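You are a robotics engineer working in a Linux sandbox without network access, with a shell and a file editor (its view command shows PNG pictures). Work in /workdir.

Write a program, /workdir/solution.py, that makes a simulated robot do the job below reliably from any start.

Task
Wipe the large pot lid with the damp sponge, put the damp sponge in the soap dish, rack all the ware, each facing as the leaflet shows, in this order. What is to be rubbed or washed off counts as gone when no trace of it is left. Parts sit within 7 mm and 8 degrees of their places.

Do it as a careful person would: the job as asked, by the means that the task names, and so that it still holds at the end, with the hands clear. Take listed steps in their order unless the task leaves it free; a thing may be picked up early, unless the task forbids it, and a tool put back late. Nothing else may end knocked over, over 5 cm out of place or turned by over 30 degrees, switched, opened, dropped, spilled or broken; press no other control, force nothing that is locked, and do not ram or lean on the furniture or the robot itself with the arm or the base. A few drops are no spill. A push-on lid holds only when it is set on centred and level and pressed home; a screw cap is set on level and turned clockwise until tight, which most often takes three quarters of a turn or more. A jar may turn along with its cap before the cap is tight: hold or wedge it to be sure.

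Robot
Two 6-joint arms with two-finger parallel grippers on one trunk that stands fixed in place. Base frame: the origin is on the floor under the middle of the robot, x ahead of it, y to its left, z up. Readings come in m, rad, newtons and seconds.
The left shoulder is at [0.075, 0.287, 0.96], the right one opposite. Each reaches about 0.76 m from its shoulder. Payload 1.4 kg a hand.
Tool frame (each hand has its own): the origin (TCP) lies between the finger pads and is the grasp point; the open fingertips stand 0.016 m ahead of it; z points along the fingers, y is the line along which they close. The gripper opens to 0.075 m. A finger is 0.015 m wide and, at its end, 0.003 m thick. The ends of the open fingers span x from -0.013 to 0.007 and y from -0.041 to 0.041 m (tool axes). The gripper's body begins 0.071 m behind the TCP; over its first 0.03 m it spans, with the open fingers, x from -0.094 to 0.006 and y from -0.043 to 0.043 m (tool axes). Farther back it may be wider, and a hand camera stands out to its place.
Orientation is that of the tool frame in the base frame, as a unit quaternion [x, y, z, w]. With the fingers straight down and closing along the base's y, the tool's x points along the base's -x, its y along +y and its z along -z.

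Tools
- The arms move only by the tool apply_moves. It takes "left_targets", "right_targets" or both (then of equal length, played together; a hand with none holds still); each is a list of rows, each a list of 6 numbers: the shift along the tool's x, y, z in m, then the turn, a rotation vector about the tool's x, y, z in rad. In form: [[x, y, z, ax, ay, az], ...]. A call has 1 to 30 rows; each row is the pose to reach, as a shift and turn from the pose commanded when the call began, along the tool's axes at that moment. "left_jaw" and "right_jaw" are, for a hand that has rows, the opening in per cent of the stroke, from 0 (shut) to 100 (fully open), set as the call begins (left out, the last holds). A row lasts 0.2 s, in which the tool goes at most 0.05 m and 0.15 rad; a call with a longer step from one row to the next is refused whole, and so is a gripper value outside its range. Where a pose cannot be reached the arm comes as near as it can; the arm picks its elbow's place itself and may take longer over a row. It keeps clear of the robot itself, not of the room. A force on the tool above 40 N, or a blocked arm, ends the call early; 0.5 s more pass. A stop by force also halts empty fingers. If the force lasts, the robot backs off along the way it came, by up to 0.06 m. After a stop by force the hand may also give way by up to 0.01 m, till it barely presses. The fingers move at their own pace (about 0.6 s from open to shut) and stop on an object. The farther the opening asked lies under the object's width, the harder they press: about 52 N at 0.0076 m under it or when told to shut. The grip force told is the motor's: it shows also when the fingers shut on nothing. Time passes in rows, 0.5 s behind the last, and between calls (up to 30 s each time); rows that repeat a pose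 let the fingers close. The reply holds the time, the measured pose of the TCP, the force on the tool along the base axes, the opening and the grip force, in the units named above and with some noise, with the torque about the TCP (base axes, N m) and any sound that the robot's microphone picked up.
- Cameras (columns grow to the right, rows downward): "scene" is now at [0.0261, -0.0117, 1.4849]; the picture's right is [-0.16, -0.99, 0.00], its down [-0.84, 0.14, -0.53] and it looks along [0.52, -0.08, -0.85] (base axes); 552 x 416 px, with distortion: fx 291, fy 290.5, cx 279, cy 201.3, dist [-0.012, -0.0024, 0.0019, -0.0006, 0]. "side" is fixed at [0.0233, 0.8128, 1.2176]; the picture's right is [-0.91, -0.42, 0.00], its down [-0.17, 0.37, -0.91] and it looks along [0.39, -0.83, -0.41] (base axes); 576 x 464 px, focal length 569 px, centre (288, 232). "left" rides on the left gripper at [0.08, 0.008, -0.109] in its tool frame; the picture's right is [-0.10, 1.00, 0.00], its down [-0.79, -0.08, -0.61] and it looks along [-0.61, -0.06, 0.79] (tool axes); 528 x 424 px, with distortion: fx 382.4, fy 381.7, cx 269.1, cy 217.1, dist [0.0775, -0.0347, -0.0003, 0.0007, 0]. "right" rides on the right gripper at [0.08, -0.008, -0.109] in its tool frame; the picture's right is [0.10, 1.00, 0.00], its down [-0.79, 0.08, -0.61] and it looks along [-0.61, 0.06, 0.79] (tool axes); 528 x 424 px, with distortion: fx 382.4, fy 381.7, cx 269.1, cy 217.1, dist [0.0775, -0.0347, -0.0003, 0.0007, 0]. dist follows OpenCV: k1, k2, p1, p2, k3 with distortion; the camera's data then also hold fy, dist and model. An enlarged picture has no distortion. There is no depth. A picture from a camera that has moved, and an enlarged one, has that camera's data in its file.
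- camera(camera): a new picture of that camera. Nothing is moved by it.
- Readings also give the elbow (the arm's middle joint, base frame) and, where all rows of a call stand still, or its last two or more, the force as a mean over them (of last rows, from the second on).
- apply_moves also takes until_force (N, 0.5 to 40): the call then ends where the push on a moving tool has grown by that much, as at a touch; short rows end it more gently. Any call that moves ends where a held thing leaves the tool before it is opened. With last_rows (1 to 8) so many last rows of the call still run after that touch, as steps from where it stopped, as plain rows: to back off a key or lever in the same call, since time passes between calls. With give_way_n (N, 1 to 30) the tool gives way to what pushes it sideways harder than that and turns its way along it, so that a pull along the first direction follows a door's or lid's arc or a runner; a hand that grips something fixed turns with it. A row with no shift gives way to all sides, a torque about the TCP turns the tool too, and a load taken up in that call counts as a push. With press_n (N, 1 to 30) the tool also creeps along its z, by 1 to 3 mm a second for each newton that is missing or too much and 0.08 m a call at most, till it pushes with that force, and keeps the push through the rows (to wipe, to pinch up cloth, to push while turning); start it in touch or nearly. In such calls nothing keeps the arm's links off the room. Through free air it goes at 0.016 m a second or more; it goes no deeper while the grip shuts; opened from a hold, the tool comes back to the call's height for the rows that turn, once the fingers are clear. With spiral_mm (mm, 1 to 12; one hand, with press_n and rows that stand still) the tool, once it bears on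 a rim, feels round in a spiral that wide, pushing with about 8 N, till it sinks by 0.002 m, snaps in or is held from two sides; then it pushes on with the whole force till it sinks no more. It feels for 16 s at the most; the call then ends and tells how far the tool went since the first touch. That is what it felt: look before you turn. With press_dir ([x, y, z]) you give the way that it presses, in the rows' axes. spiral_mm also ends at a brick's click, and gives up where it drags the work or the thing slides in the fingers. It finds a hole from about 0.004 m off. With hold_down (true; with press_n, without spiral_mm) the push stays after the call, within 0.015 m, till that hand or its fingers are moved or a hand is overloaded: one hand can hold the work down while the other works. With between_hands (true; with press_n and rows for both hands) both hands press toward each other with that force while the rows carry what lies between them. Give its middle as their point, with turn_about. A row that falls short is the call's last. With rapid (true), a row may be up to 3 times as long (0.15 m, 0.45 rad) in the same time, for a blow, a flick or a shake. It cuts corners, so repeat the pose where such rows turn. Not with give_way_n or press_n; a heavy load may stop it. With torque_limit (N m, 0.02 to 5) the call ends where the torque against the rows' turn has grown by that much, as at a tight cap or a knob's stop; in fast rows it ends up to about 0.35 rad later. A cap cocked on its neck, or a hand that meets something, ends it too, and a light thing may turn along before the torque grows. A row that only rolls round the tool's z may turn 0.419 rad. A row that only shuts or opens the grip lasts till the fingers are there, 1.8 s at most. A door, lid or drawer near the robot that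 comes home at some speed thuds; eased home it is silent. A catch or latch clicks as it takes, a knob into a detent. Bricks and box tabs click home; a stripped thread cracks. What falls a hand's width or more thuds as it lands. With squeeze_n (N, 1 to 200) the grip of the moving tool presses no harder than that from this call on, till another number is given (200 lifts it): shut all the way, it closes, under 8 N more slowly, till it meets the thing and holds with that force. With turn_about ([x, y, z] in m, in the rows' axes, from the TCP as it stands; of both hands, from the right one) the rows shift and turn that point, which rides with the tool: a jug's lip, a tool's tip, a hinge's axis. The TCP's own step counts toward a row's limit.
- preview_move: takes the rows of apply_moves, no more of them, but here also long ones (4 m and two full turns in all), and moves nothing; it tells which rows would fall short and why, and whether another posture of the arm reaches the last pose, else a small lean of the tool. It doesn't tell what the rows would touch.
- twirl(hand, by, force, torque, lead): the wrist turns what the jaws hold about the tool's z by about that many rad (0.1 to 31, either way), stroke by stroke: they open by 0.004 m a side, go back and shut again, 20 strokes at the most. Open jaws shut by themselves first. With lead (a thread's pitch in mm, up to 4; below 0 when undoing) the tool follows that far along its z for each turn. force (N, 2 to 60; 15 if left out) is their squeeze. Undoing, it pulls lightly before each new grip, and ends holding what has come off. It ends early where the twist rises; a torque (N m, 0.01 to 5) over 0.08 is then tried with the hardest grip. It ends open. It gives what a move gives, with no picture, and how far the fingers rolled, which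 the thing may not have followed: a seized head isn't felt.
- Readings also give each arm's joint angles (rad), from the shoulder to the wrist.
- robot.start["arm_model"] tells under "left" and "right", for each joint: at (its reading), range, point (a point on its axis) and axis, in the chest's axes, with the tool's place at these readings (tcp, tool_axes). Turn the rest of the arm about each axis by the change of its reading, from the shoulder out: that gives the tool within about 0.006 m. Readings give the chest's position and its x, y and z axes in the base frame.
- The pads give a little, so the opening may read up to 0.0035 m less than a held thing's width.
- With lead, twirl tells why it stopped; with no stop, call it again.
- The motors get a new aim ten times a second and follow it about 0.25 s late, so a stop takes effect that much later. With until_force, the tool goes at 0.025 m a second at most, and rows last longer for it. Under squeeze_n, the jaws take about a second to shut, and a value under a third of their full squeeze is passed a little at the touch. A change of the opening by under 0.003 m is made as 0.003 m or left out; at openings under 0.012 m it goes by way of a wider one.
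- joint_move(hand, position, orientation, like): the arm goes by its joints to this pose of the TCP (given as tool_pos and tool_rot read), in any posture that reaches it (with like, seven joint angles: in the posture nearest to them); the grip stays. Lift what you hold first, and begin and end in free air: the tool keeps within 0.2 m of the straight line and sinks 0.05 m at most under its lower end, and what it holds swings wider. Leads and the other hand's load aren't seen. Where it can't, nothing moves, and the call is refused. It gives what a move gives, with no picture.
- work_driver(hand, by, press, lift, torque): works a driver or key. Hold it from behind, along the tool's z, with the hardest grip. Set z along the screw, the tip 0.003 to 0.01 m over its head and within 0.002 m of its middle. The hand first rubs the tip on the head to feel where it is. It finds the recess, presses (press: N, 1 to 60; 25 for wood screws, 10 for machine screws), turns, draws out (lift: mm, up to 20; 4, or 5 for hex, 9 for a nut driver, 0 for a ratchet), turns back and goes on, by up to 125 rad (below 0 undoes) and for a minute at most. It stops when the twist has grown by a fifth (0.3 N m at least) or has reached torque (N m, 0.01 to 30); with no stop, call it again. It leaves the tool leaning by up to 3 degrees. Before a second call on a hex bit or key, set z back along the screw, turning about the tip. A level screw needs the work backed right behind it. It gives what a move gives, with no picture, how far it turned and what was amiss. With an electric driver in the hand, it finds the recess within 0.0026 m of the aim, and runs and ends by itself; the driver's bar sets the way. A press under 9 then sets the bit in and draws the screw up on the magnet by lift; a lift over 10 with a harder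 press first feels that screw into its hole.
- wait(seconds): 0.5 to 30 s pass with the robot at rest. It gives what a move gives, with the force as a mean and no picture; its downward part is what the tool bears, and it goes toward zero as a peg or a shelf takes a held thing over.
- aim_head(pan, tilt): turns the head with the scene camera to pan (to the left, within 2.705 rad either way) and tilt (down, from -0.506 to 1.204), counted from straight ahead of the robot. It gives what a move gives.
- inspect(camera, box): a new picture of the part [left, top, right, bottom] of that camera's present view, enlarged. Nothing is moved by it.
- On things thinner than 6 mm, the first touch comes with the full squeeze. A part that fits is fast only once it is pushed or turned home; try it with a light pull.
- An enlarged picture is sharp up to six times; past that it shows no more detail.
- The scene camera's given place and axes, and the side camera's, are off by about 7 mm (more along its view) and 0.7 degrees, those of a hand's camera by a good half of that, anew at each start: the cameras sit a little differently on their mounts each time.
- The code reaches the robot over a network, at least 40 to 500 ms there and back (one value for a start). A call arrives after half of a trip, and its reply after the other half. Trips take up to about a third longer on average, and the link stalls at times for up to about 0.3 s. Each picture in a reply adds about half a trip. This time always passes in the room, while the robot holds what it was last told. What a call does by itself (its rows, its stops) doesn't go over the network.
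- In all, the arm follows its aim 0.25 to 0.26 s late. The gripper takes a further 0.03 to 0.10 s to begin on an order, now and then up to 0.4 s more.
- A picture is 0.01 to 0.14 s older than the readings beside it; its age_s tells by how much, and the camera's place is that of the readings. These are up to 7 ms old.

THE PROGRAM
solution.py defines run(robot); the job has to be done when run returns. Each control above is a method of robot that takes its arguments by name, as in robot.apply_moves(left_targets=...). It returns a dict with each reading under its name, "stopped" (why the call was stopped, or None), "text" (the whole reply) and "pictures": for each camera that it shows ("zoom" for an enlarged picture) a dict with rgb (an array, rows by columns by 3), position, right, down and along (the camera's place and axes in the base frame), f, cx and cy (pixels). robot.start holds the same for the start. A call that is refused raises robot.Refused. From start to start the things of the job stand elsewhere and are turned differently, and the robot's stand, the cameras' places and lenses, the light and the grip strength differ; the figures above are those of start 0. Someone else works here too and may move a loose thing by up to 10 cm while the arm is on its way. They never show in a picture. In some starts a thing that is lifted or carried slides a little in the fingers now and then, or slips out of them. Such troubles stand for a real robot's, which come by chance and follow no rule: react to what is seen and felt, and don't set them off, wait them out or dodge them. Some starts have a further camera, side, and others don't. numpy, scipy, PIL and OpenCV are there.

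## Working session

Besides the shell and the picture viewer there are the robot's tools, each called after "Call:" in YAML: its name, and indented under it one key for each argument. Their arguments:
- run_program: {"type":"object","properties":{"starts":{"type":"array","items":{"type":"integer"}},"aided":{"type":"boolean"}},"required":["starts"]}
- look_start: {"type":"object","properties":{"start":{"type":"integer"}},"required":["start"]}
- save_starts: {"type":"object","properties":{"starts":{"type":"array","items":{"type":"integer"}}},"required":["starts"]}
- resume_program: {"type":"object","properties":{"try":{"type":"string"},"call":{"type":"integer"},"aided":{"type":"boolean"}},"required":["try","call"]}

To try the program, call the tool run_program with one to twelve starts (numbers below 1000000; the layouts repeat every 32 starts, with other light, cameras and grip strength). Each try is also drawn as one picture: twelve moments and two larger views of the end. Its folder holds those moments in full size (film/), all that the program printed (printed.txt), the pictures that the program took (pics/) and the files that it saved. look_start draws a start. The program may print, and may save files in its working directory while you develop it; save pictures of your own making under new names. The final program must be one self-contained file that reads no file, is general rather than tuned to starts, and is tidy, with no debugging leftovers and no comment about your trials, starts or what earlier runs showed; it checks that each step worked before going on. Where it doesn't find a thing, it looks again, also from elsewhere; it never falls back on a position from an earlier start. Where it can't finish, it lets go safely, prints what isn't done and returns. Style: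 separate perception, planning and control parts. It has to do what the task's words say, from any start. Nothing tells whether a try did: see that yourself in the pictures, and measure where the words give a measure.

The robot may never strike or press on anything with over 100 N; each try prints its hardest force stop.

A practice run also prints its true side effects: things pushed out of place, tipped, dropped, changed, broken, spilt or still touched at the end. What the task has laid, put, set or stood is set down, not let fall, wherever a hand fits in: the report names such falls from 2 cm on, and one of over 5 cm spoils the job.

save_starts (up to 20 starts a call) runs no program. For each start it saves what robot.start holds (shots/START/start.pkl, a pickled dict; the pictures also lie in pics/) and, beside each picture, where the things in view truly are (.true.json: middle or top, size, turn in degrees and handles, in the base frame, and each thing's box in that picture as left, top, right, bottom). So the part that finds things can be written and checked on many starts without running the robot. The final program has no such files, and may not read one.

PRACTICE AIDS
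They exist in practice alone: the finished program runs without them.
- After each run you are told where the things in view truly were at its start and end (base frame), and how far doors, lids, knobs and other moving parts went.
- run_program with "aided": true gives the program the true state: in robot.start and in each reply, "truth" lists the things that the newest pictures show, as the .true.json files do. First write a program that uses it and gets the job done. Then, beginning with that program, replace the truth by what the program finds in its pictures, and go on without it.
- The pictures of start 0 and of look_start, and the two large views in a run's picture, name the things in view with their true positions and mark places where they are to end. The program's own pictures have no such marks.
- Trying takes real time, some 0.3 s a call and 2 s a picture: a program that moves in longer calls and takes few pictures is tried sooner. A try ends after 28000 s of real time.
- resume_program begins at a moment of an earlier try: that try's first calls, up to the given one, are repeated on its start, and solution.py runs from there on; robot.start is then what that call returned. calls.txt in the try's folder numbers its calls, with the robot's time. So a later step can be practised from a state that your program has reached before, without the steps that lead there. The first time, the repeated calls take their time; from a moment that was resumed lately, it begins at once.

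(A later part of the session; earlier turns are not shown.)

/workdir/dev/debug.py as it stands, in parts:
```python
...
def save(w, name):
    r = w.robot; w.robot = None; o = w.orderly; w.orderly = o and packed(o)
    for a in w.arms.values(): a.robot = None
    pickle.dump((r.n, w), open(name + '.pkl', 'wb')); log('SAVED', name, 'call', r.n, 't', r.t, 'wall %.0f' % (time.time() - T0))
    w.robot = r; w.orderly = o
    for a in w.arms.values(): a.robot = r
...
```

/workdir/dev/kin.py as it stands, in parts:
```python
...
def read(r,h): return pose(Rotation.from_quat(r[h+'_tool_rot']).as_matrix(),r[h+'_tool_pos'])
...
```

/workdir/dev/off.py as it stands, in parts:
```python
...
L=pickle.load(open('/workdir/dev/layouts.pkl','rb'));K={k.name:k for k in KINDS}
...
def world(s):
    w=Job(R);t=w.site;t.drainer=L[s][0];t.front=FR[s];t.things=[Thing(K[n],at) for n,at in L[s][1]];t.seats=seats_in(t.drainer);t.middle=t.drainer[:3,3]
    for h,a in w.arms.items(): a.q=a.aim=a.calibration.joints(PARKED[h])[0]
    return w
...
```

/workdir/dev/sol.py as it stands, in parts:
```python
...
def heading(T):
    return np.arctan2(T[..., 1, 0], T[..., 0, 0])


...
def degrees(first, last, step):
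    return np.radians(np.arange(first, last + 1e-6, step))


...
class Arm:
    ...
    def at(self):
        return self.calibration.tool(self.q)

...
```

Call:
run_program:
  starts: [128,129,130,131,132,133,134,135,136,137,138,139]

```text
start 128: the program ran to its end; ended at 1225 s after 805 calls; force stops 0; side effects: none; picture: runs/047_start128/film.png
truly, at the start (base frame, m): 
truly, at the end (base frame, m): damp sponge middle [0.369, -0.117, 0.76]; large pot lid middle [0.715, -0.021, 0.841], turned -89.0 degrees; soap dish top [0.369, -0.118, 0.744], turned -91.0 degrees; dish drainer middle [0.619, -0.14, 0.773], turned -91.0 degrees; small pot lid middle [0.655, -0.021, 0.826], turned -74.0 degrees; steel snack plate middle [0.603, -0.02, 0.828], turned 103.0 degrees; steel snack plate middle [0.553, -0.019, 0.827], turned -83.0 degrees; steel snack plate middle [0.503, -0.018, 0.827], turned 94.0 degrees; steel tea tumbler middle [0.617, -0.313, 0.799], turned 72.0 degrees; steel tea tumbler middle [0.621, -0.163, 0.799], turned 143.0 degrees; steel tea tumbler middle [0.618, -0.239, 0.799], turned 127.0 degrees; steel chutney bowl middle [0.53, -0.159, 0.774], turned -144.0 degrees; steel chutney bowl middle [0.528, -0.316, 0.774], turned 140.0 degrees; steel chutney bowl middle [0.527, -0.237, 0.774], turned 136.0 degrees; cutlery cup middle [0.711, -0.239, 0.801], turned -173.0 degrees
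Trouble: the small lid is not in the fingers.
Trouble: the right arm was stopped on its way.
The job is done.

start 129: the program ran to its end; ended at 1924 s after 1227 calls; force stops 0; side effects: none; picture: runs/047_start129/film.png
truly, at the start (base frame, m): 
truly, at the end (base frame, m): damp sponge middle [0.429, 0.045, 0.76]; large pot lid middle [0.744, 0.12, 0.841], turned 103.0 degrees; soap dish top [0.431, 0.042, 0.744], turned 93.0 degrees; dish drainer middle [0.65, 0.0, 0.773], turned -90.0 degrees; small pot lid middle [0.685, 0.12, 0.826], turned 84.0 degrees; steel snack plate middle [0.533, 0.12, 0.828], turned 96.0 degrees; steel snack plate middle [0.583, 0.12, 0.828], turned 86.0 degrees; steel snack plate middle [0.633, 0.12, 0.828], turned 142.0 degrees; steel tea tumbler middle [0.649, -0.021, 0.799], turned 133.0 degrees; steel tea tumbler middle [0.651, -0.175, 0.799], turned 46.0 degrees; steel tea tumbler middle [0.648, -0.097, 0.799], turned 76.0 degrees; steel chutney bowl middle [0.559, -0.097, 0.774], turned -153.0 degrees; steel chutney bowl middle [0.558, -0.173, 0.774], turned -144.0 degrees; steel chutney bowl middle [0.558, -0.021, 0.774], turned -176.0 degrees; cutlery cup middle [0.742, -0.1, 0.801], turned -75.0 degrees
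Trouble: the small lid is not where it was.
Trouble: the fingers do not get round the plate.
Trouble: the bowl is not where it was.
The job is done.

start 130: the program ran to its end; ended at 1234 s after 916 calls; force stops 0; side effects: none; picture: runs/047_start130/film.png
truly, at the start (base frame, m): 
truly, at the end (base frame, m): damp sponge middle [0.416, 0.053, 0.76]; large pot lid middle [0.719, 0.129, 0.84], turned 107.0 degrees; soap dish top [0.415, 0.053, 0.744], turned -91.0 degrees; dish drainer middle [0.626, 0.007, 0.773], turned -89.0 degrees; small pot lid middle [0.659, 0.128, 0.826], turned 75.0 degrees; steel snack plate middle [0.607, 0.127, 0.827], turned 105.0 degrees; steel snack plate middle [0.557, 0.126, 0.827], turned -73.0 degrees; steel snack plate middle [0.508, 0.126, 0.827], turned 89.0 degrees; steel tea tumbler middle [0.625, -0.011, 0.799], turned 122.0 degrees; steel tea tumbler middle [0.628, -0.167, 0.799], turned 118.0 degrees; steel tea tumbler middle [0.627, -0.092, 0.799], turned 80.0 degrees; steel chutney bowl middle [0.533, -0.016, 0.774], turned -165.0 degrees; steel chutney bowl middle [0.535, -0.091, 0.774], turned 135.0 degrees; steel chutney bowl middle [0.536, -0.169, 0.774], turned -103.0 degrees; cutlery cup middle [0.718, -0.091, 0.801], turned 152.0 degrees
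The job is done.

start 131: the program ran to its end; ended at 1785 s after 1038 calls; force stops 0; side effects: none; picture: runs/047_start131/film.png
truly, at the start (base frame, m): 
truly, at the end (base frame, m): damp sponge middle [0.387, 0.138, 0.76]; large pot lid middle [0.697, 0.16, 0.841], turned -40.0 degrees; soap dish top [0.387, 0.14, 0.744], turned -89.0 degrees; dish drainer middle [0.605, 0.037, 0.773], turned -88.0 degrees; small pot lid middle [0.637, 0.158, 0.826], turned -14.0 degrees; steel snack plate middle [0.585, 0.157, 0.828], turned -90.0 degrees; steel snack plate middle [0.485, 0.154, 0.827], turned -84.0 degrees; steel snack plate middle [0.535, 0.155, 0.828], turned 58.0 degrees; steel tea tumbler middle [0.612, -0.141, 0.799], turned 143.0 degrees; steel tea tumbler middle [0.605, 0.015, 0.799], turned 60.0 degrees; steel tea tumbler middle [0.608, -0.061, 0.799], turned 101.0 degrees; steel chutney bowl middle [0.514, 0.014, 0.774], turned 37.0 degrees; steel chutney bowl middle [0.516, -0.065, 0.774], turned 78.0 degrees; steel chutney bowl middle [0.518, -0.14, 0.774], turned -99.0 degrees; cutlery cup middle [0.701, -0.058, 0.801], turned -61.0 degrees
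Trouble: the tumbler is not in the fingers.
The job is done.

start 132: the program ran to its end; ended at 1117 s after 768 calls; force stops 0; side effects: none; picture: runs/047_start132/film.png
truly, at the start (base frame, m): 
truly, at the end (base frame, m): damp sponge middle [0.323, -0.095, 0.76]; large pot lid middle [0.664, -0.036, 0.841], turned -88.0 degrees; soap dish top [0.325, -0.095, 0.744], turned -88.0 degrees; dish drainer middle [0.568, -0.155, 0.773], turned -91.0 degrees; small pot lid middle [0.604, -0.035, 0.826], turned 74.0 degrees; steel snack plate middle [0.552, -0.035, 0.828], turned -92.0 degrees; steel snack plate middle [0.452, -0.034, 0.828], turned -85.0 degrees; steel snack plate middle [0.502, -0.034, 0.828], turned 93.0 degrees; steel tea tumbler middle [0.566, -0.33, 0.799], turned 57.0 degrees; steel tea tumbler middle [0.569, -0.178, 0.799], turned 18.0 degrees; steel tea tumbler middle [0.566, -0.251, 0.799], turned 146.0 degrees; steel chutney bowl middle [0.477, -0.331, 0.774], turned 108.0 degrees; steel chutney bowl middle [0.476, -0.251, 0.774], turned 96.0 degrees; steel chutney bowl middle [0.477, -0.176, 0.774], turned -169.0 degrees; cutlery cup middle [0.658, -0.254, 0.801], turned -166.0 degrees
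The job is done.

start 133: the program ran to its end; ended at 1764 s after 1074 calls; force stops 0; side effects: none; picture: runs/047_start133/film.png
truly, at the start (base frame, m): 
truly, at the end (base frame, m): damp sponge middle [0.383, -0.005, 0.76]; large pot lid middle [0.713, 0.066, 0.841], turned -92.0 degrees; soap dish top [0.383, -0.01, 0.744], turned -90.0 degrees; dish drainer middle [0.615, -0.051, 0.773], turned -92.0 degrees; small pot lid middle [0.653, 0.068, 0.826], turned -89.0 degrees; steel snack plate middle [0.601, 0.07, 0.828], turned -93.0 degrees; steel snack plate middle [0.551, 0.071, 0.827], turned 80.0 degrees; steel snack plate middle [0.501, 0.072, 0.828], turned -90.0 degrees; steel tea tumbler middle [0.614, -0.071, 0.799], turned 50.0 degrees; steel tea tumbler middle [0.611, -0.153, 0.799], turned 175.0 degrees; steel tea tumbler middle [0.613, -0.225, 0.799], turned 122.0 degrees; steel chutney bowl middle [0.519, -0.223, 0.774], turned 99.0 degrees; steel chutney bowl middle [0.524, -0.068, 0.774], turned 67.0 degrees; steel chutney bowl middle [0.523, -0.145, 0.774], turned -118.0 degrees; cutlery cup middle [0.706, -0.152, 0.801], turned -150.0 degrees
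Trouble: the small lid is not in the fingers.
Trouble: the fingers do not get round the plate.
Trouble: the right arm was stopped on its way.
The job is done.

start 134: the program ran to its end; ended at 1680 s after 903 calls; force stops 0; side effects: none; picture: runs/047_start134/film.png
truly, at the start (base frame, m): 
truly, at the end (base frame, m): damp sponge middle [0.375, 0.109, 0.76]; large pot lid middle [0.731, 0.183, 0.841], turned -166.0 degrees; soap dish top [0.377, 0.107, 0.744], turned -75.0 degrees; dish drainer middle [0.655, 0.051, 0.773], turned -82.0 degrees; small pot lid middle [0.671, 0.174, 0.826], turned 87.0 degrees; steel snack plate middle [0.62, 0.167, 0.828], turned -52.0 degrees; steel snack plate middle [0.571, 0.16, 0.827], turned -77.0 degrees; steel snack plate middle [0.521, 0.153, 0.827], turned -77.0 degrees; steel tea tumbler middle [0.657, 0.029, 0.799], turned 171.0 degrees; steel tea tumbler middle [0.682, -0.122, 0.799], turned 61.0 degrees; steel tea tumbler middle [0.67, -0.048, 0.799], turned 64.0 degrees; steel chutney bowl middle [0.568, 0.019, 0.774], turned 87.0 degrees; steel chutney bowl middle [0.59, -0.136, 0.774], turned 82.0 degrees; steel chutney bowl middle [0.579, -0.06, 0.774], turned -119.0 degrees; cutlery cup middle [0.759, -0.035, 0.801], turned 21.0 degrees
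Trouble: the bowl is not where it was.
Trouble: the bowl is not in the fingers.
The job is done.

start 135: the program ran to its end; ended at 1352 s after 946 calls; force stops 0; side effects: none; picture: runs/047_start135/film.png
truly, at the start (base frame, m): 
truly, at the end (base frame, m): damp sponge middle [0.374, 0.018, 0.76]; large pot lid middle [0.691, 0.126, 0.841], turned -65.0 degrees; soap dish top [0.372, 0.018, 0.744], turned -88.0 degrees; dish drainer middle [0.593, 0.009, 0.773], turned -92.0 degrees; small pot lid middle [0.631, 0.127, 0.826], turned -89.0 degrees; steel snack plate middle [0.58, 0.129, 0.828], turned -97.0 degrees; steel snack plate middle [0.53, 0.131, 0.827], turned -106.0 degrees; steel snack plate middle [0.48, 0.132, 0.827], turned -77.0 degrees; steel tea tumbler middle [0.591, -0.014, 0.799], turned 176.0 degrees; steel tea tumbler middle [0.592, -0.089, 0.799], turned 96.0 degrees; steel tea tumbler middle [0.588, -0.167, 0.799], turned 141.0 degrees; steel chutney bowl middle [0.502, -0.009, 0.774], turned -134.0 degrees; steel chutney bowl middle [0.496, -0.16, 0.774], turned 70.0 degrees; steel chutney bowl middle [0.501, -0.085, 0.774], turned -178.0 degrees; cutlery cup middle [0.683, -0.092, 0.801], turned 42.0 degrees
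The job is done.

start 136: the program ran to its end; ended at 1145 s after 840 calls; force stops 0; side effects: none; picture: runs/047_start136/film.png
truly, at the start (base frame, m): 
truly, at the end (base frame, m): damp sponge middle [0.324, 0.014, 0.76]; large pot lid middle [0.699, 0.067, 0.84], turned 101.0 degrees; soap dish top [0.324, 0.012, 0.744], turned 88.0 degrees; dish drainer middle [0.593, -0.043, 0.773], turned -95.0 degrees; small pot lid middle [0.639, 0.073, 0.826], turned 75.0 degrees; steel snack plate middle [0.587, 0.078, 0.828], turned -113.0 degrees; steel snack plate middle [0.488, 0.087, 0.827], turned -88.0 degrees; steel snack plate middle [0.538, 0.082, 0.828], turned -126.0 degrees; steel tea tumbler middle [0.575, -0.219, 0.799], turned 102.0 degrees; steel tea tumbler middle [0.593, -0.064, 0.799], turned 102.0 degrees; steel tea tumbler middle [0.586, -0.14, 0.799], turned 74.0 degrees; steel chutney bowl middle [0.494, -0.132, 0.774], turned 79.0 degrees; steel chutney bowl middle [0.487, -0.208, 0.774], turned -18.0 degrees; steel chutney bowl middle [0.501, -0.056, 0.774], turned -130.0 degrees; cutlery cup middle [0.676, -0.149, 0.801], turned 4.0 degrees
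The job is done.

start 137: the program ran to its end; ended at 1302 s after 955 calls; force stops 0; side effects: none; picture: runs/047_start137/film.png
truly, at the start (base frame, m): 
truly, at the end (base frame, m): damp sponge middle [0.315, -0.027, 0.76]; large pot lid middle [0.656, 0.047, 0.84], turned -108.0 degrees; soap dish top [0.316, -0.023, 0.744], turned -94.0 degrees; dish drainer middle [0.559, -0.071, 0.773], turned -91.0 degrees; small pot lid middle [0.595, 0.048, 0.826], turned 93.0 degrees; steel snack plate middle [0.544, 0.049, 0.828], turned 91.0 degrees; steel snack plate middle [0.444, 0.051, 0.828], turned 81.0 degrees; steel snack plate middle [0.494, 0.05, 0.828], turned 83.0 degrees; steel tea tumbler middle [0.559, -0.095, 0.799], turned 81.0 degrees; steel tea tumbler middle [0.559, -0.171, 0.799], turned 91.0 degrees; steel tea tumbler middle [0.556, -0.247, 0.799], turned 123.0 degrees; steel chutney bowl middle [0.468, -0.089, 0.774], turned -137.0 degrees; steel chutney bowl middle [0.468, -0.167, 0.774], turned 82.0 degrees; steel chutney bowl middle [0.466, -0.247, 0.774], turned 134.0 degrees; cutlery cup middle [0.649, -0.17, 0.801], turned 119.0 degrees
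Trouble: there is no way to the place of the plate.
The job is done.

start 138: the program ran to its end; ended at 1093 s after 801 calls; force stops 0; side effects: none; picture: runs/047_start138/film.png
truly, at the start (base frame, m): 
truly, at the end (base frame, m): damp sponge middle [0.371, -0.072, 0.76]; large pot lid middle [0.694, 0.021, 0.841], turned 101.0 degrees; soap dish top [0.373, -0.077, 0.744], turned -87.0 degrees; dish drainer middle [0.6, -0.1, 0.773], turned -90.0 degrees; small pot lid middle [0.634, 0.02, 0.826], turned -78.0 degrees; steel snack plate middle [0.583, 0.02, 0.827], turned 74.0 degrees; steel snack plate middle [0.533, 0.02, 0.827], turned 91.0 degrees; steel snack plate middle [0.483, 0.02, 0.827], turned 99.0 degrees; steel tea tumbler middle [0.602, -0.121, 0.799], turned 129.0 degrees; steel tea tumbler middle [0.602, -0.197, 0.799], turned 85.0 degrees; steel tea tumbler middle [0.601, -0.274, 0.799], turned 142.0 degrees; steel chutney bowl middle [0.508, -0.198, 0.774], turned -148.0 degrees; steel chutney bowl middle [0.51, -0.121, 0.774], turned 171.0 degrees; steel chutney bowl middle [0.507, -0.276, 0.774], turned 100.0 degrees; cutlery cup middle [0.693, -0.198, 0.801], turned 85.0 degrees
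Trouble: the bowl is not where it was.
The job is done.

start 139: the program ran to its end; ended at 1301 s after 887 calls; force stops 0; side effects: none; picture: runs/047_start139/film.png
truly, at the start (base frame, m): 
truly, at the end (base frame, m): damp sponge middle [0.384, 0.04, 0.76]; large pot lid middle [0.721, 0.115, 0.841], turned -150.0 degrees; soap dish top [0.384, 0.038, 0.744], turned -94.0 degrees; dish drainer middle [0.628, -0.006, 0.773], turned -89.0 degrees; small pot lid middle [0.662, 0.115, 0.826], turned 89.0 degrees; steel snack plate middle [0.61, 0.114, 0.827], turned 86.0 degrees; steel snack plate middle [0.51, 0.113, 0.827], turned -90.0 degrees; steel snack plate middle [0.56, 0.113, 0.828], turned 107.0 degrees; steel tea tumbler middle [0.63, -0.107, 0.799], turned 147.0 degrees; steel tea tumbler middle [0.629, -0.029, 0.799], turned 143.0 degrees; steel tea tumbler middle [0.631, -0.182, 0.799], turned 97.0 degrees; steel chutney bowl middle [0.539, -0.184, 0.774], turned -135.0 degrees; steel chutney bowl middle [0.54, -0.105, 0.774], turned 60.0 degrees; steel chutney bowl middle [0.539, -0.028, 0.774], turned -172.0 degrees; cutlery cup middle [0.722, -0.103, 0.801], turned -107.0 degrees
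Trouble: the small lid is not where it was.
The job is done.
```

```bash
cd /workdir; ls runs/047_start131; ls runs/047_start131/film | head -20; ls runs/047_start131/pics | wc -l; python3 -c "
from PIL import Image
print(Image.open('runs/047_start131/film.png').size)"
```

```text
calls.txt
film
film.png
pics
printed.txt
solution.py
00_0s.png
01_53s.png
02_108s.png
03_175s.png
04_282s.png
05_433s.png
06_599s.png
07_779s.png
08_963s.png
09_1187s.png
10_1461s.png
11_1785s.png
826
(1280, 1000)
```

View /workdir/runs/047_start131/film.png

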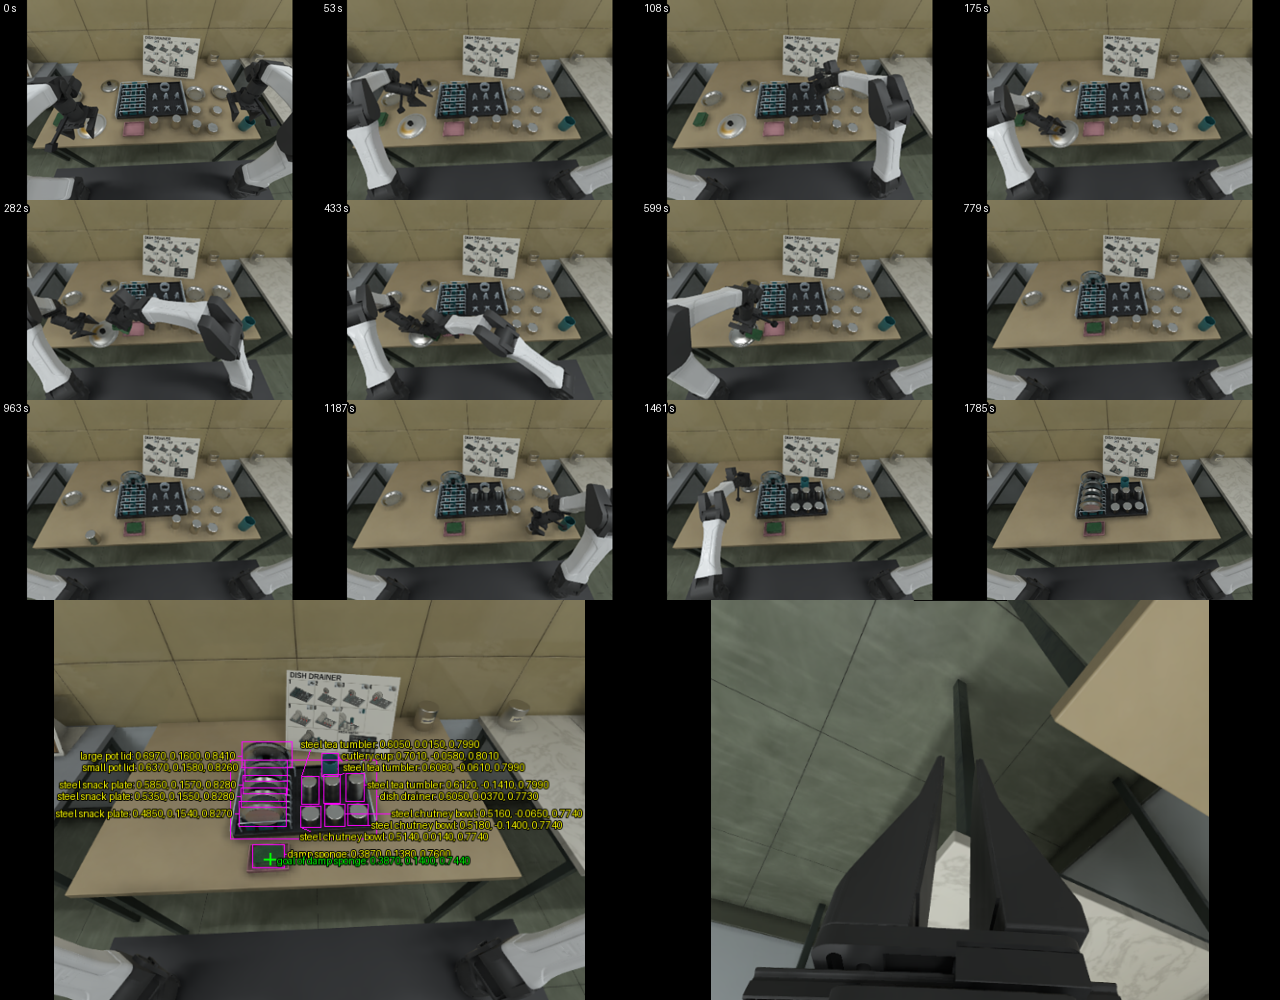

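```bash
cd /workdir && ls dev | grep -v '^t[0-9]*\.py' | tr '\n' ' '; echo; ls runs/047_start131/pics | sed -n '1,12p' | tr '\n' ' '; cat runs/047_start131/pics/$(ls runs/047_start131/pics | grep json | sed -n 30p) | head -c 700; grep -n "def is_clean" -A22 src/30_things.py
```

```text
__pycache__ a.txt b.txt clean99.png clean_044.py clean_047.py d0.txt d1.txt debug.py drops.py dry.py dryA.txt dryB.txt e1.py e10.py e11.py e2.py e3.py e4.py e5.py e6.py e7.py e8.py e9.py edit.py fronts.pkl full.py ins.py kin.py layouts.pkl lint.py mk_mos.py mkposes.py mkposes2.py occ.npy off.py p1.py p2.py p3.py p4.py p5.py par.py pinch.py plan0.py poses.pkl poses2.pkl prof.out rack.py rackm.py rackonly.py racks.pkl sm.sh sol.py sol_dry.py src_039 src_041 src_042 src_044 src_046 src_ctx5 src_ctx6 src_ctx7 surv.py tol.py u.py vis.py zooms.pkl 
000_left.json 000_left.png 000_right.json 000_right.png 000_scene.json 000_scene.png 000_side.json 000_side.png 004_scene.json 004_scene.png 005_zoom.json 005_zoom.png {"position": [0.3835, -0.0792, 1.0748], "right": [-0.8535, 0.0619, -0.5174], "down": [-0.2224, 0.8546, 0.4692], "along": [0.4712, 0.5155, -0.7156], "f": 382.4, "cx": 269.1, "cy": 217.1, "fy": 381.7, "dist": [0.0775, -0.0347, -0.0003, 0.0007, 0], "model": "radial", "age_s": 0.04}148:def is_clean(view, lid, tool):
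149-    """Whether the dome shines, so that it mirrors the dark hand on its knob, and no yellow shows on the arc about the lid's x."""
150-    x, y, _ = -(inverse(lid.at) @ tool)[:3, 2]
151-    shades = view.sample(view.smooth, dome_pixels(view, lid, np.arctan2(y, x) + np.r_[0, degrees(90, 270, 5)], np.linspace(0.04, 0.06, 5)))
152-    tones = np.nan_to_num(yellowness(view, lid, degrees(-54, 54, 2), np.inf))
153-    TRACE("clean", view, tones, np.median(shades[0]) / np.median(shades[1:]))
154-    return np.median(shades[0]) < 0.1 * np.median(shades[1:]) and np.median(tones) < 0.04
155-
156-
157-def find_things(view, drainer, known):
158-    """The things that lie on the table around the drainer, besides those that are known."""
159-    spots = drainer[:3, 3] + corners(np.arange(-0.4, 0.25, 0.0025), np.arange(-0.66, 0.66, 0.0025), (0.0,))
160-    spots = spots[DRAINER_SOLIDS[0].moved(drainer).distance(spots) > 0.02]
161-    colours = tints(view)
162-    matches = [(score - 0.15 * (kind is PLATE), Thing(kind, at)) for kind in set(missing_from(known))
163-               for score, at in sightings(view, kind, spots, colours[kind.tint]) if score > 0.48]
164-    things = list(known)
165-    for _, thing in sorted(matches, key=lambda match: -match[0]):
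166-        if view.shows(thing.parts) > 0.55 and thing.kind in missing_from(things) and not any(overlap(thing, old) for old in things):
167-            things.append(thing)
168-    return things[len(known):]
169-
170-
```

```bash
cd /workdir && cat > dev/lids.py <<'EOF'
import sys, glob, os
from PIL import Image, ImageDraw
tiles = []
for run in sorted(glob.glob(f'/workdir/runs/{sys.argv[1]}_*')):
    calls = [(int(l.split()[0]), float(l.split()[1]), l.split()[3]) for l in open(run + '/calls.txt') if l[0].isdigit()]
    pics = [c for c in calls if c[2] in ('camera', 'inspect')]
    ins = [k for k, c in enumerate(pics) if c[2] == 'inspect']
    gaps = [(pics[b][1] - pics[a][1], b) for a, b in zip(ins, ins[1:]) if pics[b][1] > 200]
    after = max(gaps)[1]
    for k in range(after, len(pics) - 1):
        if [p[2] for p in pics[k - 3:k + 1]] == ['camera'] * 3 + ['inspect'] and pics[k + 1][1] - pics[k][1] > 3 and pics[k][0] == pics[k - 1][0] + 1:
            break
    f = glob.glob(f'{run}/pics/{pics[k - 3][0]:03d}_*.png')
    im = Image.open(f[0]).convert('RGB').resize((400, 321))
    ImageDraw.Draw(im).text((4, 4), f'{os.path.basename(run)} {pics[k-3][1]:.0f}s', fill=(255, 0, 0))
    tiles.append(im)
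out = Image.new('RGB', (1600, 321 * ((len(tiles) + 3) // 4)))
for k, t in enumerate(tiles):
    out.paste(t, (400 * (k % 4), 321 * (k // 4)))
out.save('/workdir/pics/lids.png')
EOF
python3 dev/lids.py 047
```

```text
Traceback (most recent call last):
  File "/workdir/dev/lids.py", line 14, in <module>
    im = Image.open(f[0]).convert('RGB').resize((400, 321))
                    ~^^^
IndexError: list index out of range
```

View /workdir/pics/lids.png

```text
The path /workdir/pics/lids.png does not exist. Please provide a valid path.
```

```bash
cd /workdir && head -20 runs/047_start128/calls.txt | tr '\n' '|'; ls runs/047_start128/pics | grep png | tr '\n' ' ' | cut -c1-700; echo; for r in runs/047_*; do echo $r $(ls $r/pics | grep -c png) $(grep -c 'camera\|inspect' $r/calls.txt); done
```

```text
1 5.1 s apply_moves|2 8.6 s apply_moves|3 8.8 s camera|4 9.9 s inspect|5 10.2 s inspect|6 10.6 s inspect|7 10.8 s inspect|8 11.1 s inspect|9 11.4 s inspect|10 11.7 s inspect|11 11.9 s inspect|12 12.2 s inspect|13 12.5 s inspect|14 12.7 s inspect|15 13.0 s inspect|16 13.3 s inspect|17 13.5 s inspect|18 22.9 s apply_moves|19 23.1 s camera|20 29.0 s apply_moves|000_left.png 000_right.png 000_scene.png 000_side.png 004_scene.png 005_zoom.png 006_zoom.png 007_zoom.png 008_zoom.png 009_zoom.png 010_zoom.png 011_zoom.png 012_zoom.png 013_zoom.png 014_zoom.png 015_zoom.png 016_zoom.png 017_zoom.png 018_zoom.png 021_left.png 024_left.png 028_left.png 031_left.png 034_left.png 036_left.png 040_left.png 044_left.png 050_right.png 053_right.png 055_right.png 060_right.png 063_right.png 066_right.png 068_right.png 074_left.png 078_left.png 094_left.png 095_zoom.png 107_zoom.png 108_zoom.png 109_zoom.png 110_zoom.png 111_zoom.png 112_zoom.png 113_zoom.png 114_zoom.png 115_zoom.png 116_zoom.png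 117_zoom.png 118_zoom.png 121_right.png 124_right.png 140_left.png

runs/047_start128 300 296
runs/047_start129 446 442
runs/047_start130 345 341
runs/047_start131 413 409
runs/047_start132 300 296
runs/047_start133 431 427
runs/047_start134 294 290
runs/047_start135 345 341
runs/047_start136 294 290
runs/047_start137 344 340
runs/047_start138 301 297
runs/047_start139 246 242
```

```bash
cd /workdir && python3 - <<'EOF'
s=open('dev/lids.py').read()
s=s.replace("""    f = glob.glob(f'{run}/pics/{pics[k - 3][0]:03d}_*.png')
""","""    f = sorted((p for p in glob.glob(f'{run}/pics/*.png') if '/000_' not in p), key=lambda p: int(os.path.basename(p).split('_')[0]))[k - 3:]
""")
open('dev/lids.py','w').write(s)
EOF
python3 dev/lids.py 047
```

```text
(no output)
```

View /workdir/pics/lids.png

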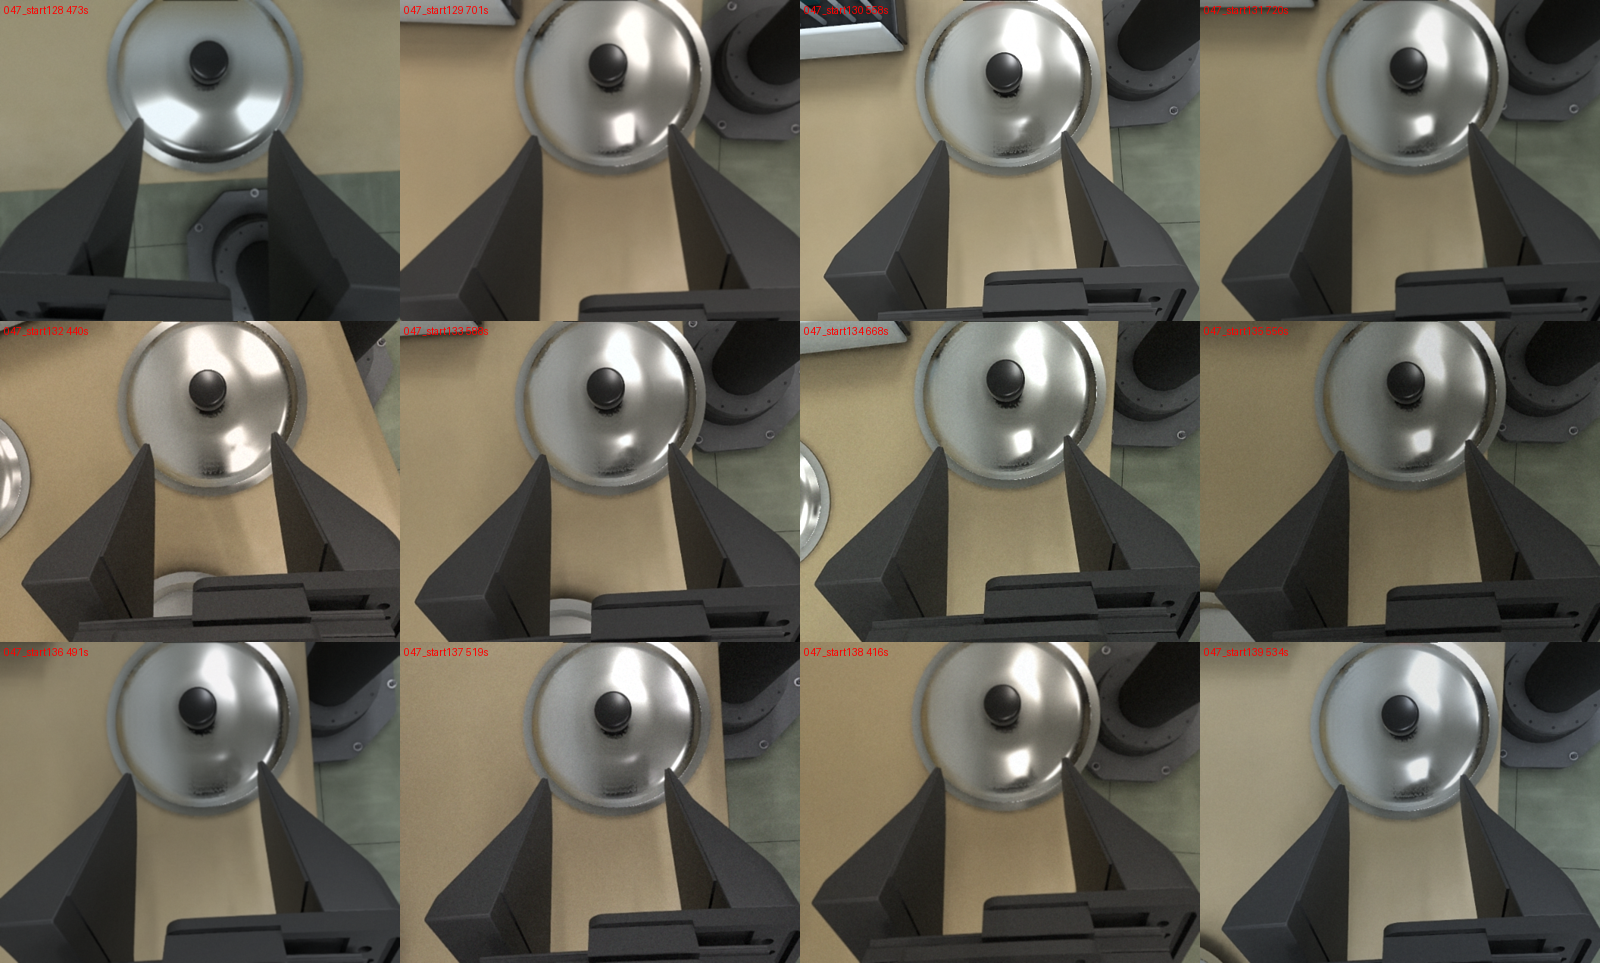

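```bash
cd /workdir && cat dev/off.py; echo ------; cat dev/t66.py; echo -----; cat dev/dry.py; echo ----; cat dev/rackonly.py; ls shots/18 shots/18/pics
```

```text
from sol import *
import pickle,time,json,sys,types
import sol as _s
np.set_printoptions(precision=2,suppress=True,linewidth=200)
L=pickle.load(open('/workdir/dev/layouts.pkl','rb'));K={k.name:k for k in KINDS}
ST=pickle.load(open('/workdir/shots/0/start.pkl','rb'));FR=pickle.load(open('/workdir/dev/fronts.pkl','rb'))
Kind.__repr__=lambda s:s.name
class R: start=ST;Refused=KeyError
def world(s):
    w=Job(R);t=w.site;t.drainer=L[s][0];t.front=FR[s];t.things=[Thing(K[n],at) for n,at in L[s][1]];t.seats=seats_in(t.drainer);t.middle=t.drainer[:3,3]
    for h,a in w.arms.items(): a.q=a.aim=a.calibration.joints(PARKED[h])[0]
    return w
_m=types.ModuleType('solx');sys.modules['solx']=_m
_m.__dict__.update({k:v for k,v in _s.__dict__.items() if isinstance(v,type)});_m._kind=lambda n:K[n]
def load(p): return pickle.load(open('/workdir/runs/'+p+'.pkl','rb'))[1]
def pic(run,name):
    p=json.load(open(f'/workdir/runs/{run}/pics/{name}.json'));p['rgb']=cv2.imread(f'/workdir/runs/{run}/pics/{name}.png')[:,:,::-1];return View(p)
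def dots(im,v,P,c,k=1,r=1):
    for u in v.project(P)[0]: cv2.circle(im,(int((u[0]+.5)*k*16-8),int((u[1]+.5)*k*16-8)),int(16*r),c,-1,cv2.LINE_AA,4)
def lean_of(g): return round(float(np.degrees(angle_between(g[:3,2],-Z))))
import glob,os
def names(run,cam):
    return sorted((int(os.path.basename(f).split('_')[0]),os.path.basename(f)[:-5]) for f in glob.glob(f'/workdir/runs/{run}/pics/*_{cam}.json'))
def handpic(w,run,name):
    h=name.split('_')[1];v=pic(run,name);c=w.arms[h].calibration
    q=backward(h,v.told@inverse(c.nominal_mount))[0];v.at=c.tool(q)@c.mount();v.q=q;return v
def surveys(run):
    "groups of consecutive scene zooms"
    ns=[n for n in names(run,'zoom')];gs=[]
    for k,n in ns:
        if gs and gs[-1][-1][0]==k-1: gs[-1].append((k,n))
        else: gs.append([(k,n)])
    return [[n for _,n in g] for g in gs if len(g)>8]
def mosaic(w,run,group,area=None):
    vs=[pic(run,n) for n in group]
    for v in vs: v.at=w.scene.at@inverse(w.scene.told)@v.told
    if area is None: area=w.site.drainer[:3,3]+corners((-0.4,0.26),(-0.7,0.7),(0.0,0.09))
    return overhead_view(vs,area)
def unpacked(d):
    v = View.__new__(View); v.rgb = cv2.imdecode(d['jpg'], 1); v.hidden = cv2.imdecode(d['hidden'], 0); v.focal, v.centre, v.at = d['focal'], d['centre'], d['at']
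    v.height, v.width = v.hidden.shape; v.told = v.at; v.smooth = cv2.GaussianBlur(v.rgb.astype(np.float32), (0, 0), 0.7); return v
def drawn(view, models, colours=None):
    im = view.rgb[:, :, ::-1].copy()
    for k, (edges, at) in enumerate(models):
        at = inverse(at) @ view.at; _, p, n = edges(view, at)
        for u in view.project(p[::2], at)[0]: cv2.circle(im, (int(u[0] * 16), int(u[1] * 16)), 10, colours[k] if colours else (0, 0, 255), -1, cv2.LINE_AA, 4)
    return im
def sheet(ims,cols,name='m'):
    h,w=ims[0].shape[:2];ims=[cv2.resize(i,(w,h)) for i in ims]
    while len(ims)%cols: ims.append(ims[0]*0)
    cv2.imwrite('/workdir/pics/%s.png'%name,np.vstack([np.hstack(ims[i:i+cols]) for i in range(0,len(ims),cols)]))
------
from off import *
w=world(18);site=w.site;d0=site.drainer;things=site.things
dish=[t for t in things if t.kind is DISH];print(np.degrees(heading(dish[0].at)))
floor = corners(np.linspace(-TRAY_X, TRAY_X, 20), np.linspace(-TRAY_Y, TRAY_Y, 32), (0.006,))
site.things=dish
H=from_above(0.031,(75,80,85,90,95),0,0,0,0,0).holds
for k,h in enumerate(H): print([round(1000*float(clearance(carried(h,hand_points(0.03)),K[n].solids[:3])),1) for n in ('large lid','small lid')],end=' ')
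print()
for slide in (0.08,0.09,0.10,0.11):
  for y in (0.065,0.08,0.095,0.11,0.121,0.14):
    d=d0@shift(slide,0,0)@spin(Z,-slide*y/0.026);site.move_drainer(d)
    P=carried(d,floor);filled=[Thing(s.kind,s.rest,s) for s in site.seats];cups=filled[5:8]+filled[11:]
    f=lambda a:''.join('-' if v<-1 else str(min(9,int(max(v,0)*5))) for v in a)
    o=[f(np.max([[ways_to_seat(site.planner(hand,more=filled[:k]+cups),site.seats[k],h[None])[0][0] for h in H] for hand in HANDS],0)) for k in (0,1)]
    print(slide,y,np.round(d[:2,3]*1000),round(np.degrees(heading(d))),'dish %.0f leaf %.0f'%(1000*clearance(P,dish[0].solids),1000*clearance(P,site.obstacles()[:1])),o,
      f([access(site,site.seats[k],filled[:min(k,5)]+cups) for k in (2,3,4)]),[f([access(site,site.seats[k],m) for k in (8,9,10)]) for m in ([],filled[:5],filled[5:8],filled[11:])],flush=True)
-----
# dry run of the planning for whole layouts
from off import *
def ap(m,o):
    if m is None: o.append('NONE');raise Trouble('none')
    o.append('%s%s:%s%.1f'%(m.thing.kind.name.replace('large ','L').replace('small ','S')[:4],'' if m.seat.racked else '>',m.hand[0],m.merit))
    m.thing.at=m.seat.at;m.thing.seat=m.seat if m.seat.racked else None
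mode=sys.argv[1]
for s in [int(x) for x in sys.argv[2:]] or range(32):
    w=world(s);site=w.site;o=[];t0=time.time()
    lid,sp,dish=site.the(LARGE_LID),site.the(SPONGE),site.the(DISH)
    try:
        plan=plan_wipe(site);o.append('W%.1f@%d,%d/%d/%d'%(plan.merit,*(100*plan.at[:2,3]),np.degrees(heading(plan.at)),lean_of(plan.hold)))
        if covers(plan.at,sp): ap(move_aside(site,sp,plan),o)
        if norm(gap(plan.at,lid.at)[:2])>0.001: ap(direct_move(site,lid,seat_on_table(LARGE_LID,plan.at)),o)
        m=grip_for_wiping(site,sp,plan)
        if m is None or m.merit<GOOD:
            for x in plan_moves(site,[sp],seat_on_dome(lid,heading(plan.at))) or [None]: ap(x,o)
            m=grip_for_wiping(site,sp,plan)
        o.append('grip%.1f'%(m.merit if m else -9))
        d=ways_to_seat(site.planner(plan.wiper,(sp,)),seat_in_dish(dish),plan.hold[None])[0][0]
        if d<GOOD:
            sp.at=seat_on_dome(lid,heading(plan.at)).at;o.append('rest')
            for x in plan_moves(site,[sp],seat_in_dish(dish)) or [None]: ap(x,o)
        else: o.append('dish%.1f'%d)
    except Trouble as e: o.append('!!'+str(e))
    sp.at=seat_in_dish(dish).at;o.append('(%.0fs)'%(time.time()-t0))
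    if mode=='all':
        d=plan_pull(site)
        if d:
            h,wy=way_to_pull(site,d);o.append('PULL%.0f,%.0f%s/%d'%(d.slide*1000,d.y*1000,h[0],lean_of(wy[0])))
            site.move_drainer(site.drainer@d.effect)
        for _ in range(30):
            moves=next_moves(site,[t for k in WARE for t in site.loose(k)])
            if not moves: break
            ap(moves[0],o)
        o.append('LEFT %s'%[x.kind.name for x in site.open_seats()] if site.open_seats() else 'ok')
    print(s,' '.join(o),'%.0fs'%(time.time()-t0),flush=True)
----
def run(robot):
    w = begin(robot); w.wiped = True; guarded(w, w.do)
shots/18:
pics
start.pkl

shots/18/pics:
000_left.json
000_left.png
000_right.json
000_right.png
000_scene.json
000_scene.png
000_side.json
000_side.png
```

Call:
look_start:
  start: 18

```text
t: 0.0
left_tool_pos: [0.2852, 0.1741, 1.001]
left_tool_rot: [0.004, 1.0, -0.004, 0.002]
left_wrist_force: [0.2, -0.5, 0.2]
left_wrist_torque: [0.0, 0.01, -0.02]
left_opening: 0.0749
left_grip_force: 0.0
left_joint angles: [0.435, 0.091, 0.0, 1.646, 1.398, 1.564, 0.426]
left_elbow: [0.1002, 0.2811, 1.223]
right_tool_pos: [0.2888, -0.4138, 0.9703]
right_tool_rot: [0.004, 1.0, -0.002, -0.005]
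right_wrist_force: [-1.0, 0.5, -0.8]
right_wrist_torque: [0.0, 0.01, 0.02]
right_opening: 0.0749
right_grip_force: 0.0
right_joint angles: [-0.393, 0.098, 0.0, 1.763, 1.29, 1.578, -0.384]
right_elbow: [0.102, -0.3169, 1.2228]
chest position: [-0.0001, -0.0, 0.9599]
chest axes: [[1.0, 0.0004, 0.0], [-0.0004, 1.0, 0.0], [0.0, 0.0, 1.0]]
head pan, tilt: [-0.098, 1.011]
pictures: runs/048_start18/pics/000_scene.png, runs/048_start18/pics/000_right.png, runs/048_start18/pics/000_left.png, runs/048_start18/pics/000_side.png
```

```bash
cd /workdir && python3 -c "
from PIL import Image
a=Image.open('shots/18/pics/000_scene.png').convert('RGB').crop((60,60,500,330)).resize((1320,810),Image.LANCZOS);a.save('pics/m.png')"; cd dev; export OMP_NUM_THREADS=1; python3 -c "
from off import *
w=world(18);s=w.site;print(s.front,s.middle,np.degrees(heading(s.drainer)))
for t in s.things: print(t.kind.name,np.round(t.at[:2,3],3).tolist(),end='; ')
print()
print([(k,round(L[k][0][0,3],3),round(np.degrees(heading(L[k][0])))) for k in range(32)])
" | sed 's/np.float64//g'
```

```text
0.30774626751071055 [ 0.66 -0.02  0.  ] -173.4301220562085
cutlery cup [0.309, -0.541]; soap dish [0.363, 0.033]; sponge [0.384, 0.169]; plate [0.485, -0.555]; bowl [0.503, -0.42]; tumbler [0.391, -0.291]; bowl [0.386, -0.373]; plate [0.635, 0.519]; large lid [0.418, 0.353]; plate [0.643, -0.36]; tumbler [0.409, -0.191]; tumbler [0.392, -0.105]; bowl [0.482, -0.318]; small lid [0.646, 0.329]; 
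[(0, (0.608), -1), (1, (0.655), 0), (2, (0.623), 1), (3, (0.61), 2), (4, (0.575), -1), (5, (0.628), -1), (6, (0.661), 8), (7, (0.593), -2), (8, (0.574), -5), (9, (0.568), 0), (10, (0.602), 1), (11, (0.635), 0), (12, (0.686), 0), (13, (0.58), 2), (14, (0.631), -5), (15, (0.611), 3), (16, (0.692), -1), (17, (0.622), -1), (18, (0.66), -173), (19, (0.561), 0), (20, (0.589), 4), (21, (0.698), -2), (22, (0.607), 2), (23, (0.653), -3), (24, (0.61), 1), (25, (0.611), 0), (26, (0.619), -1), (27, (0.547), 1), (28, (0.558), -1), (29, (0.654), 0), (30, (0.632), -4), (31, (0.642), -2)]
```

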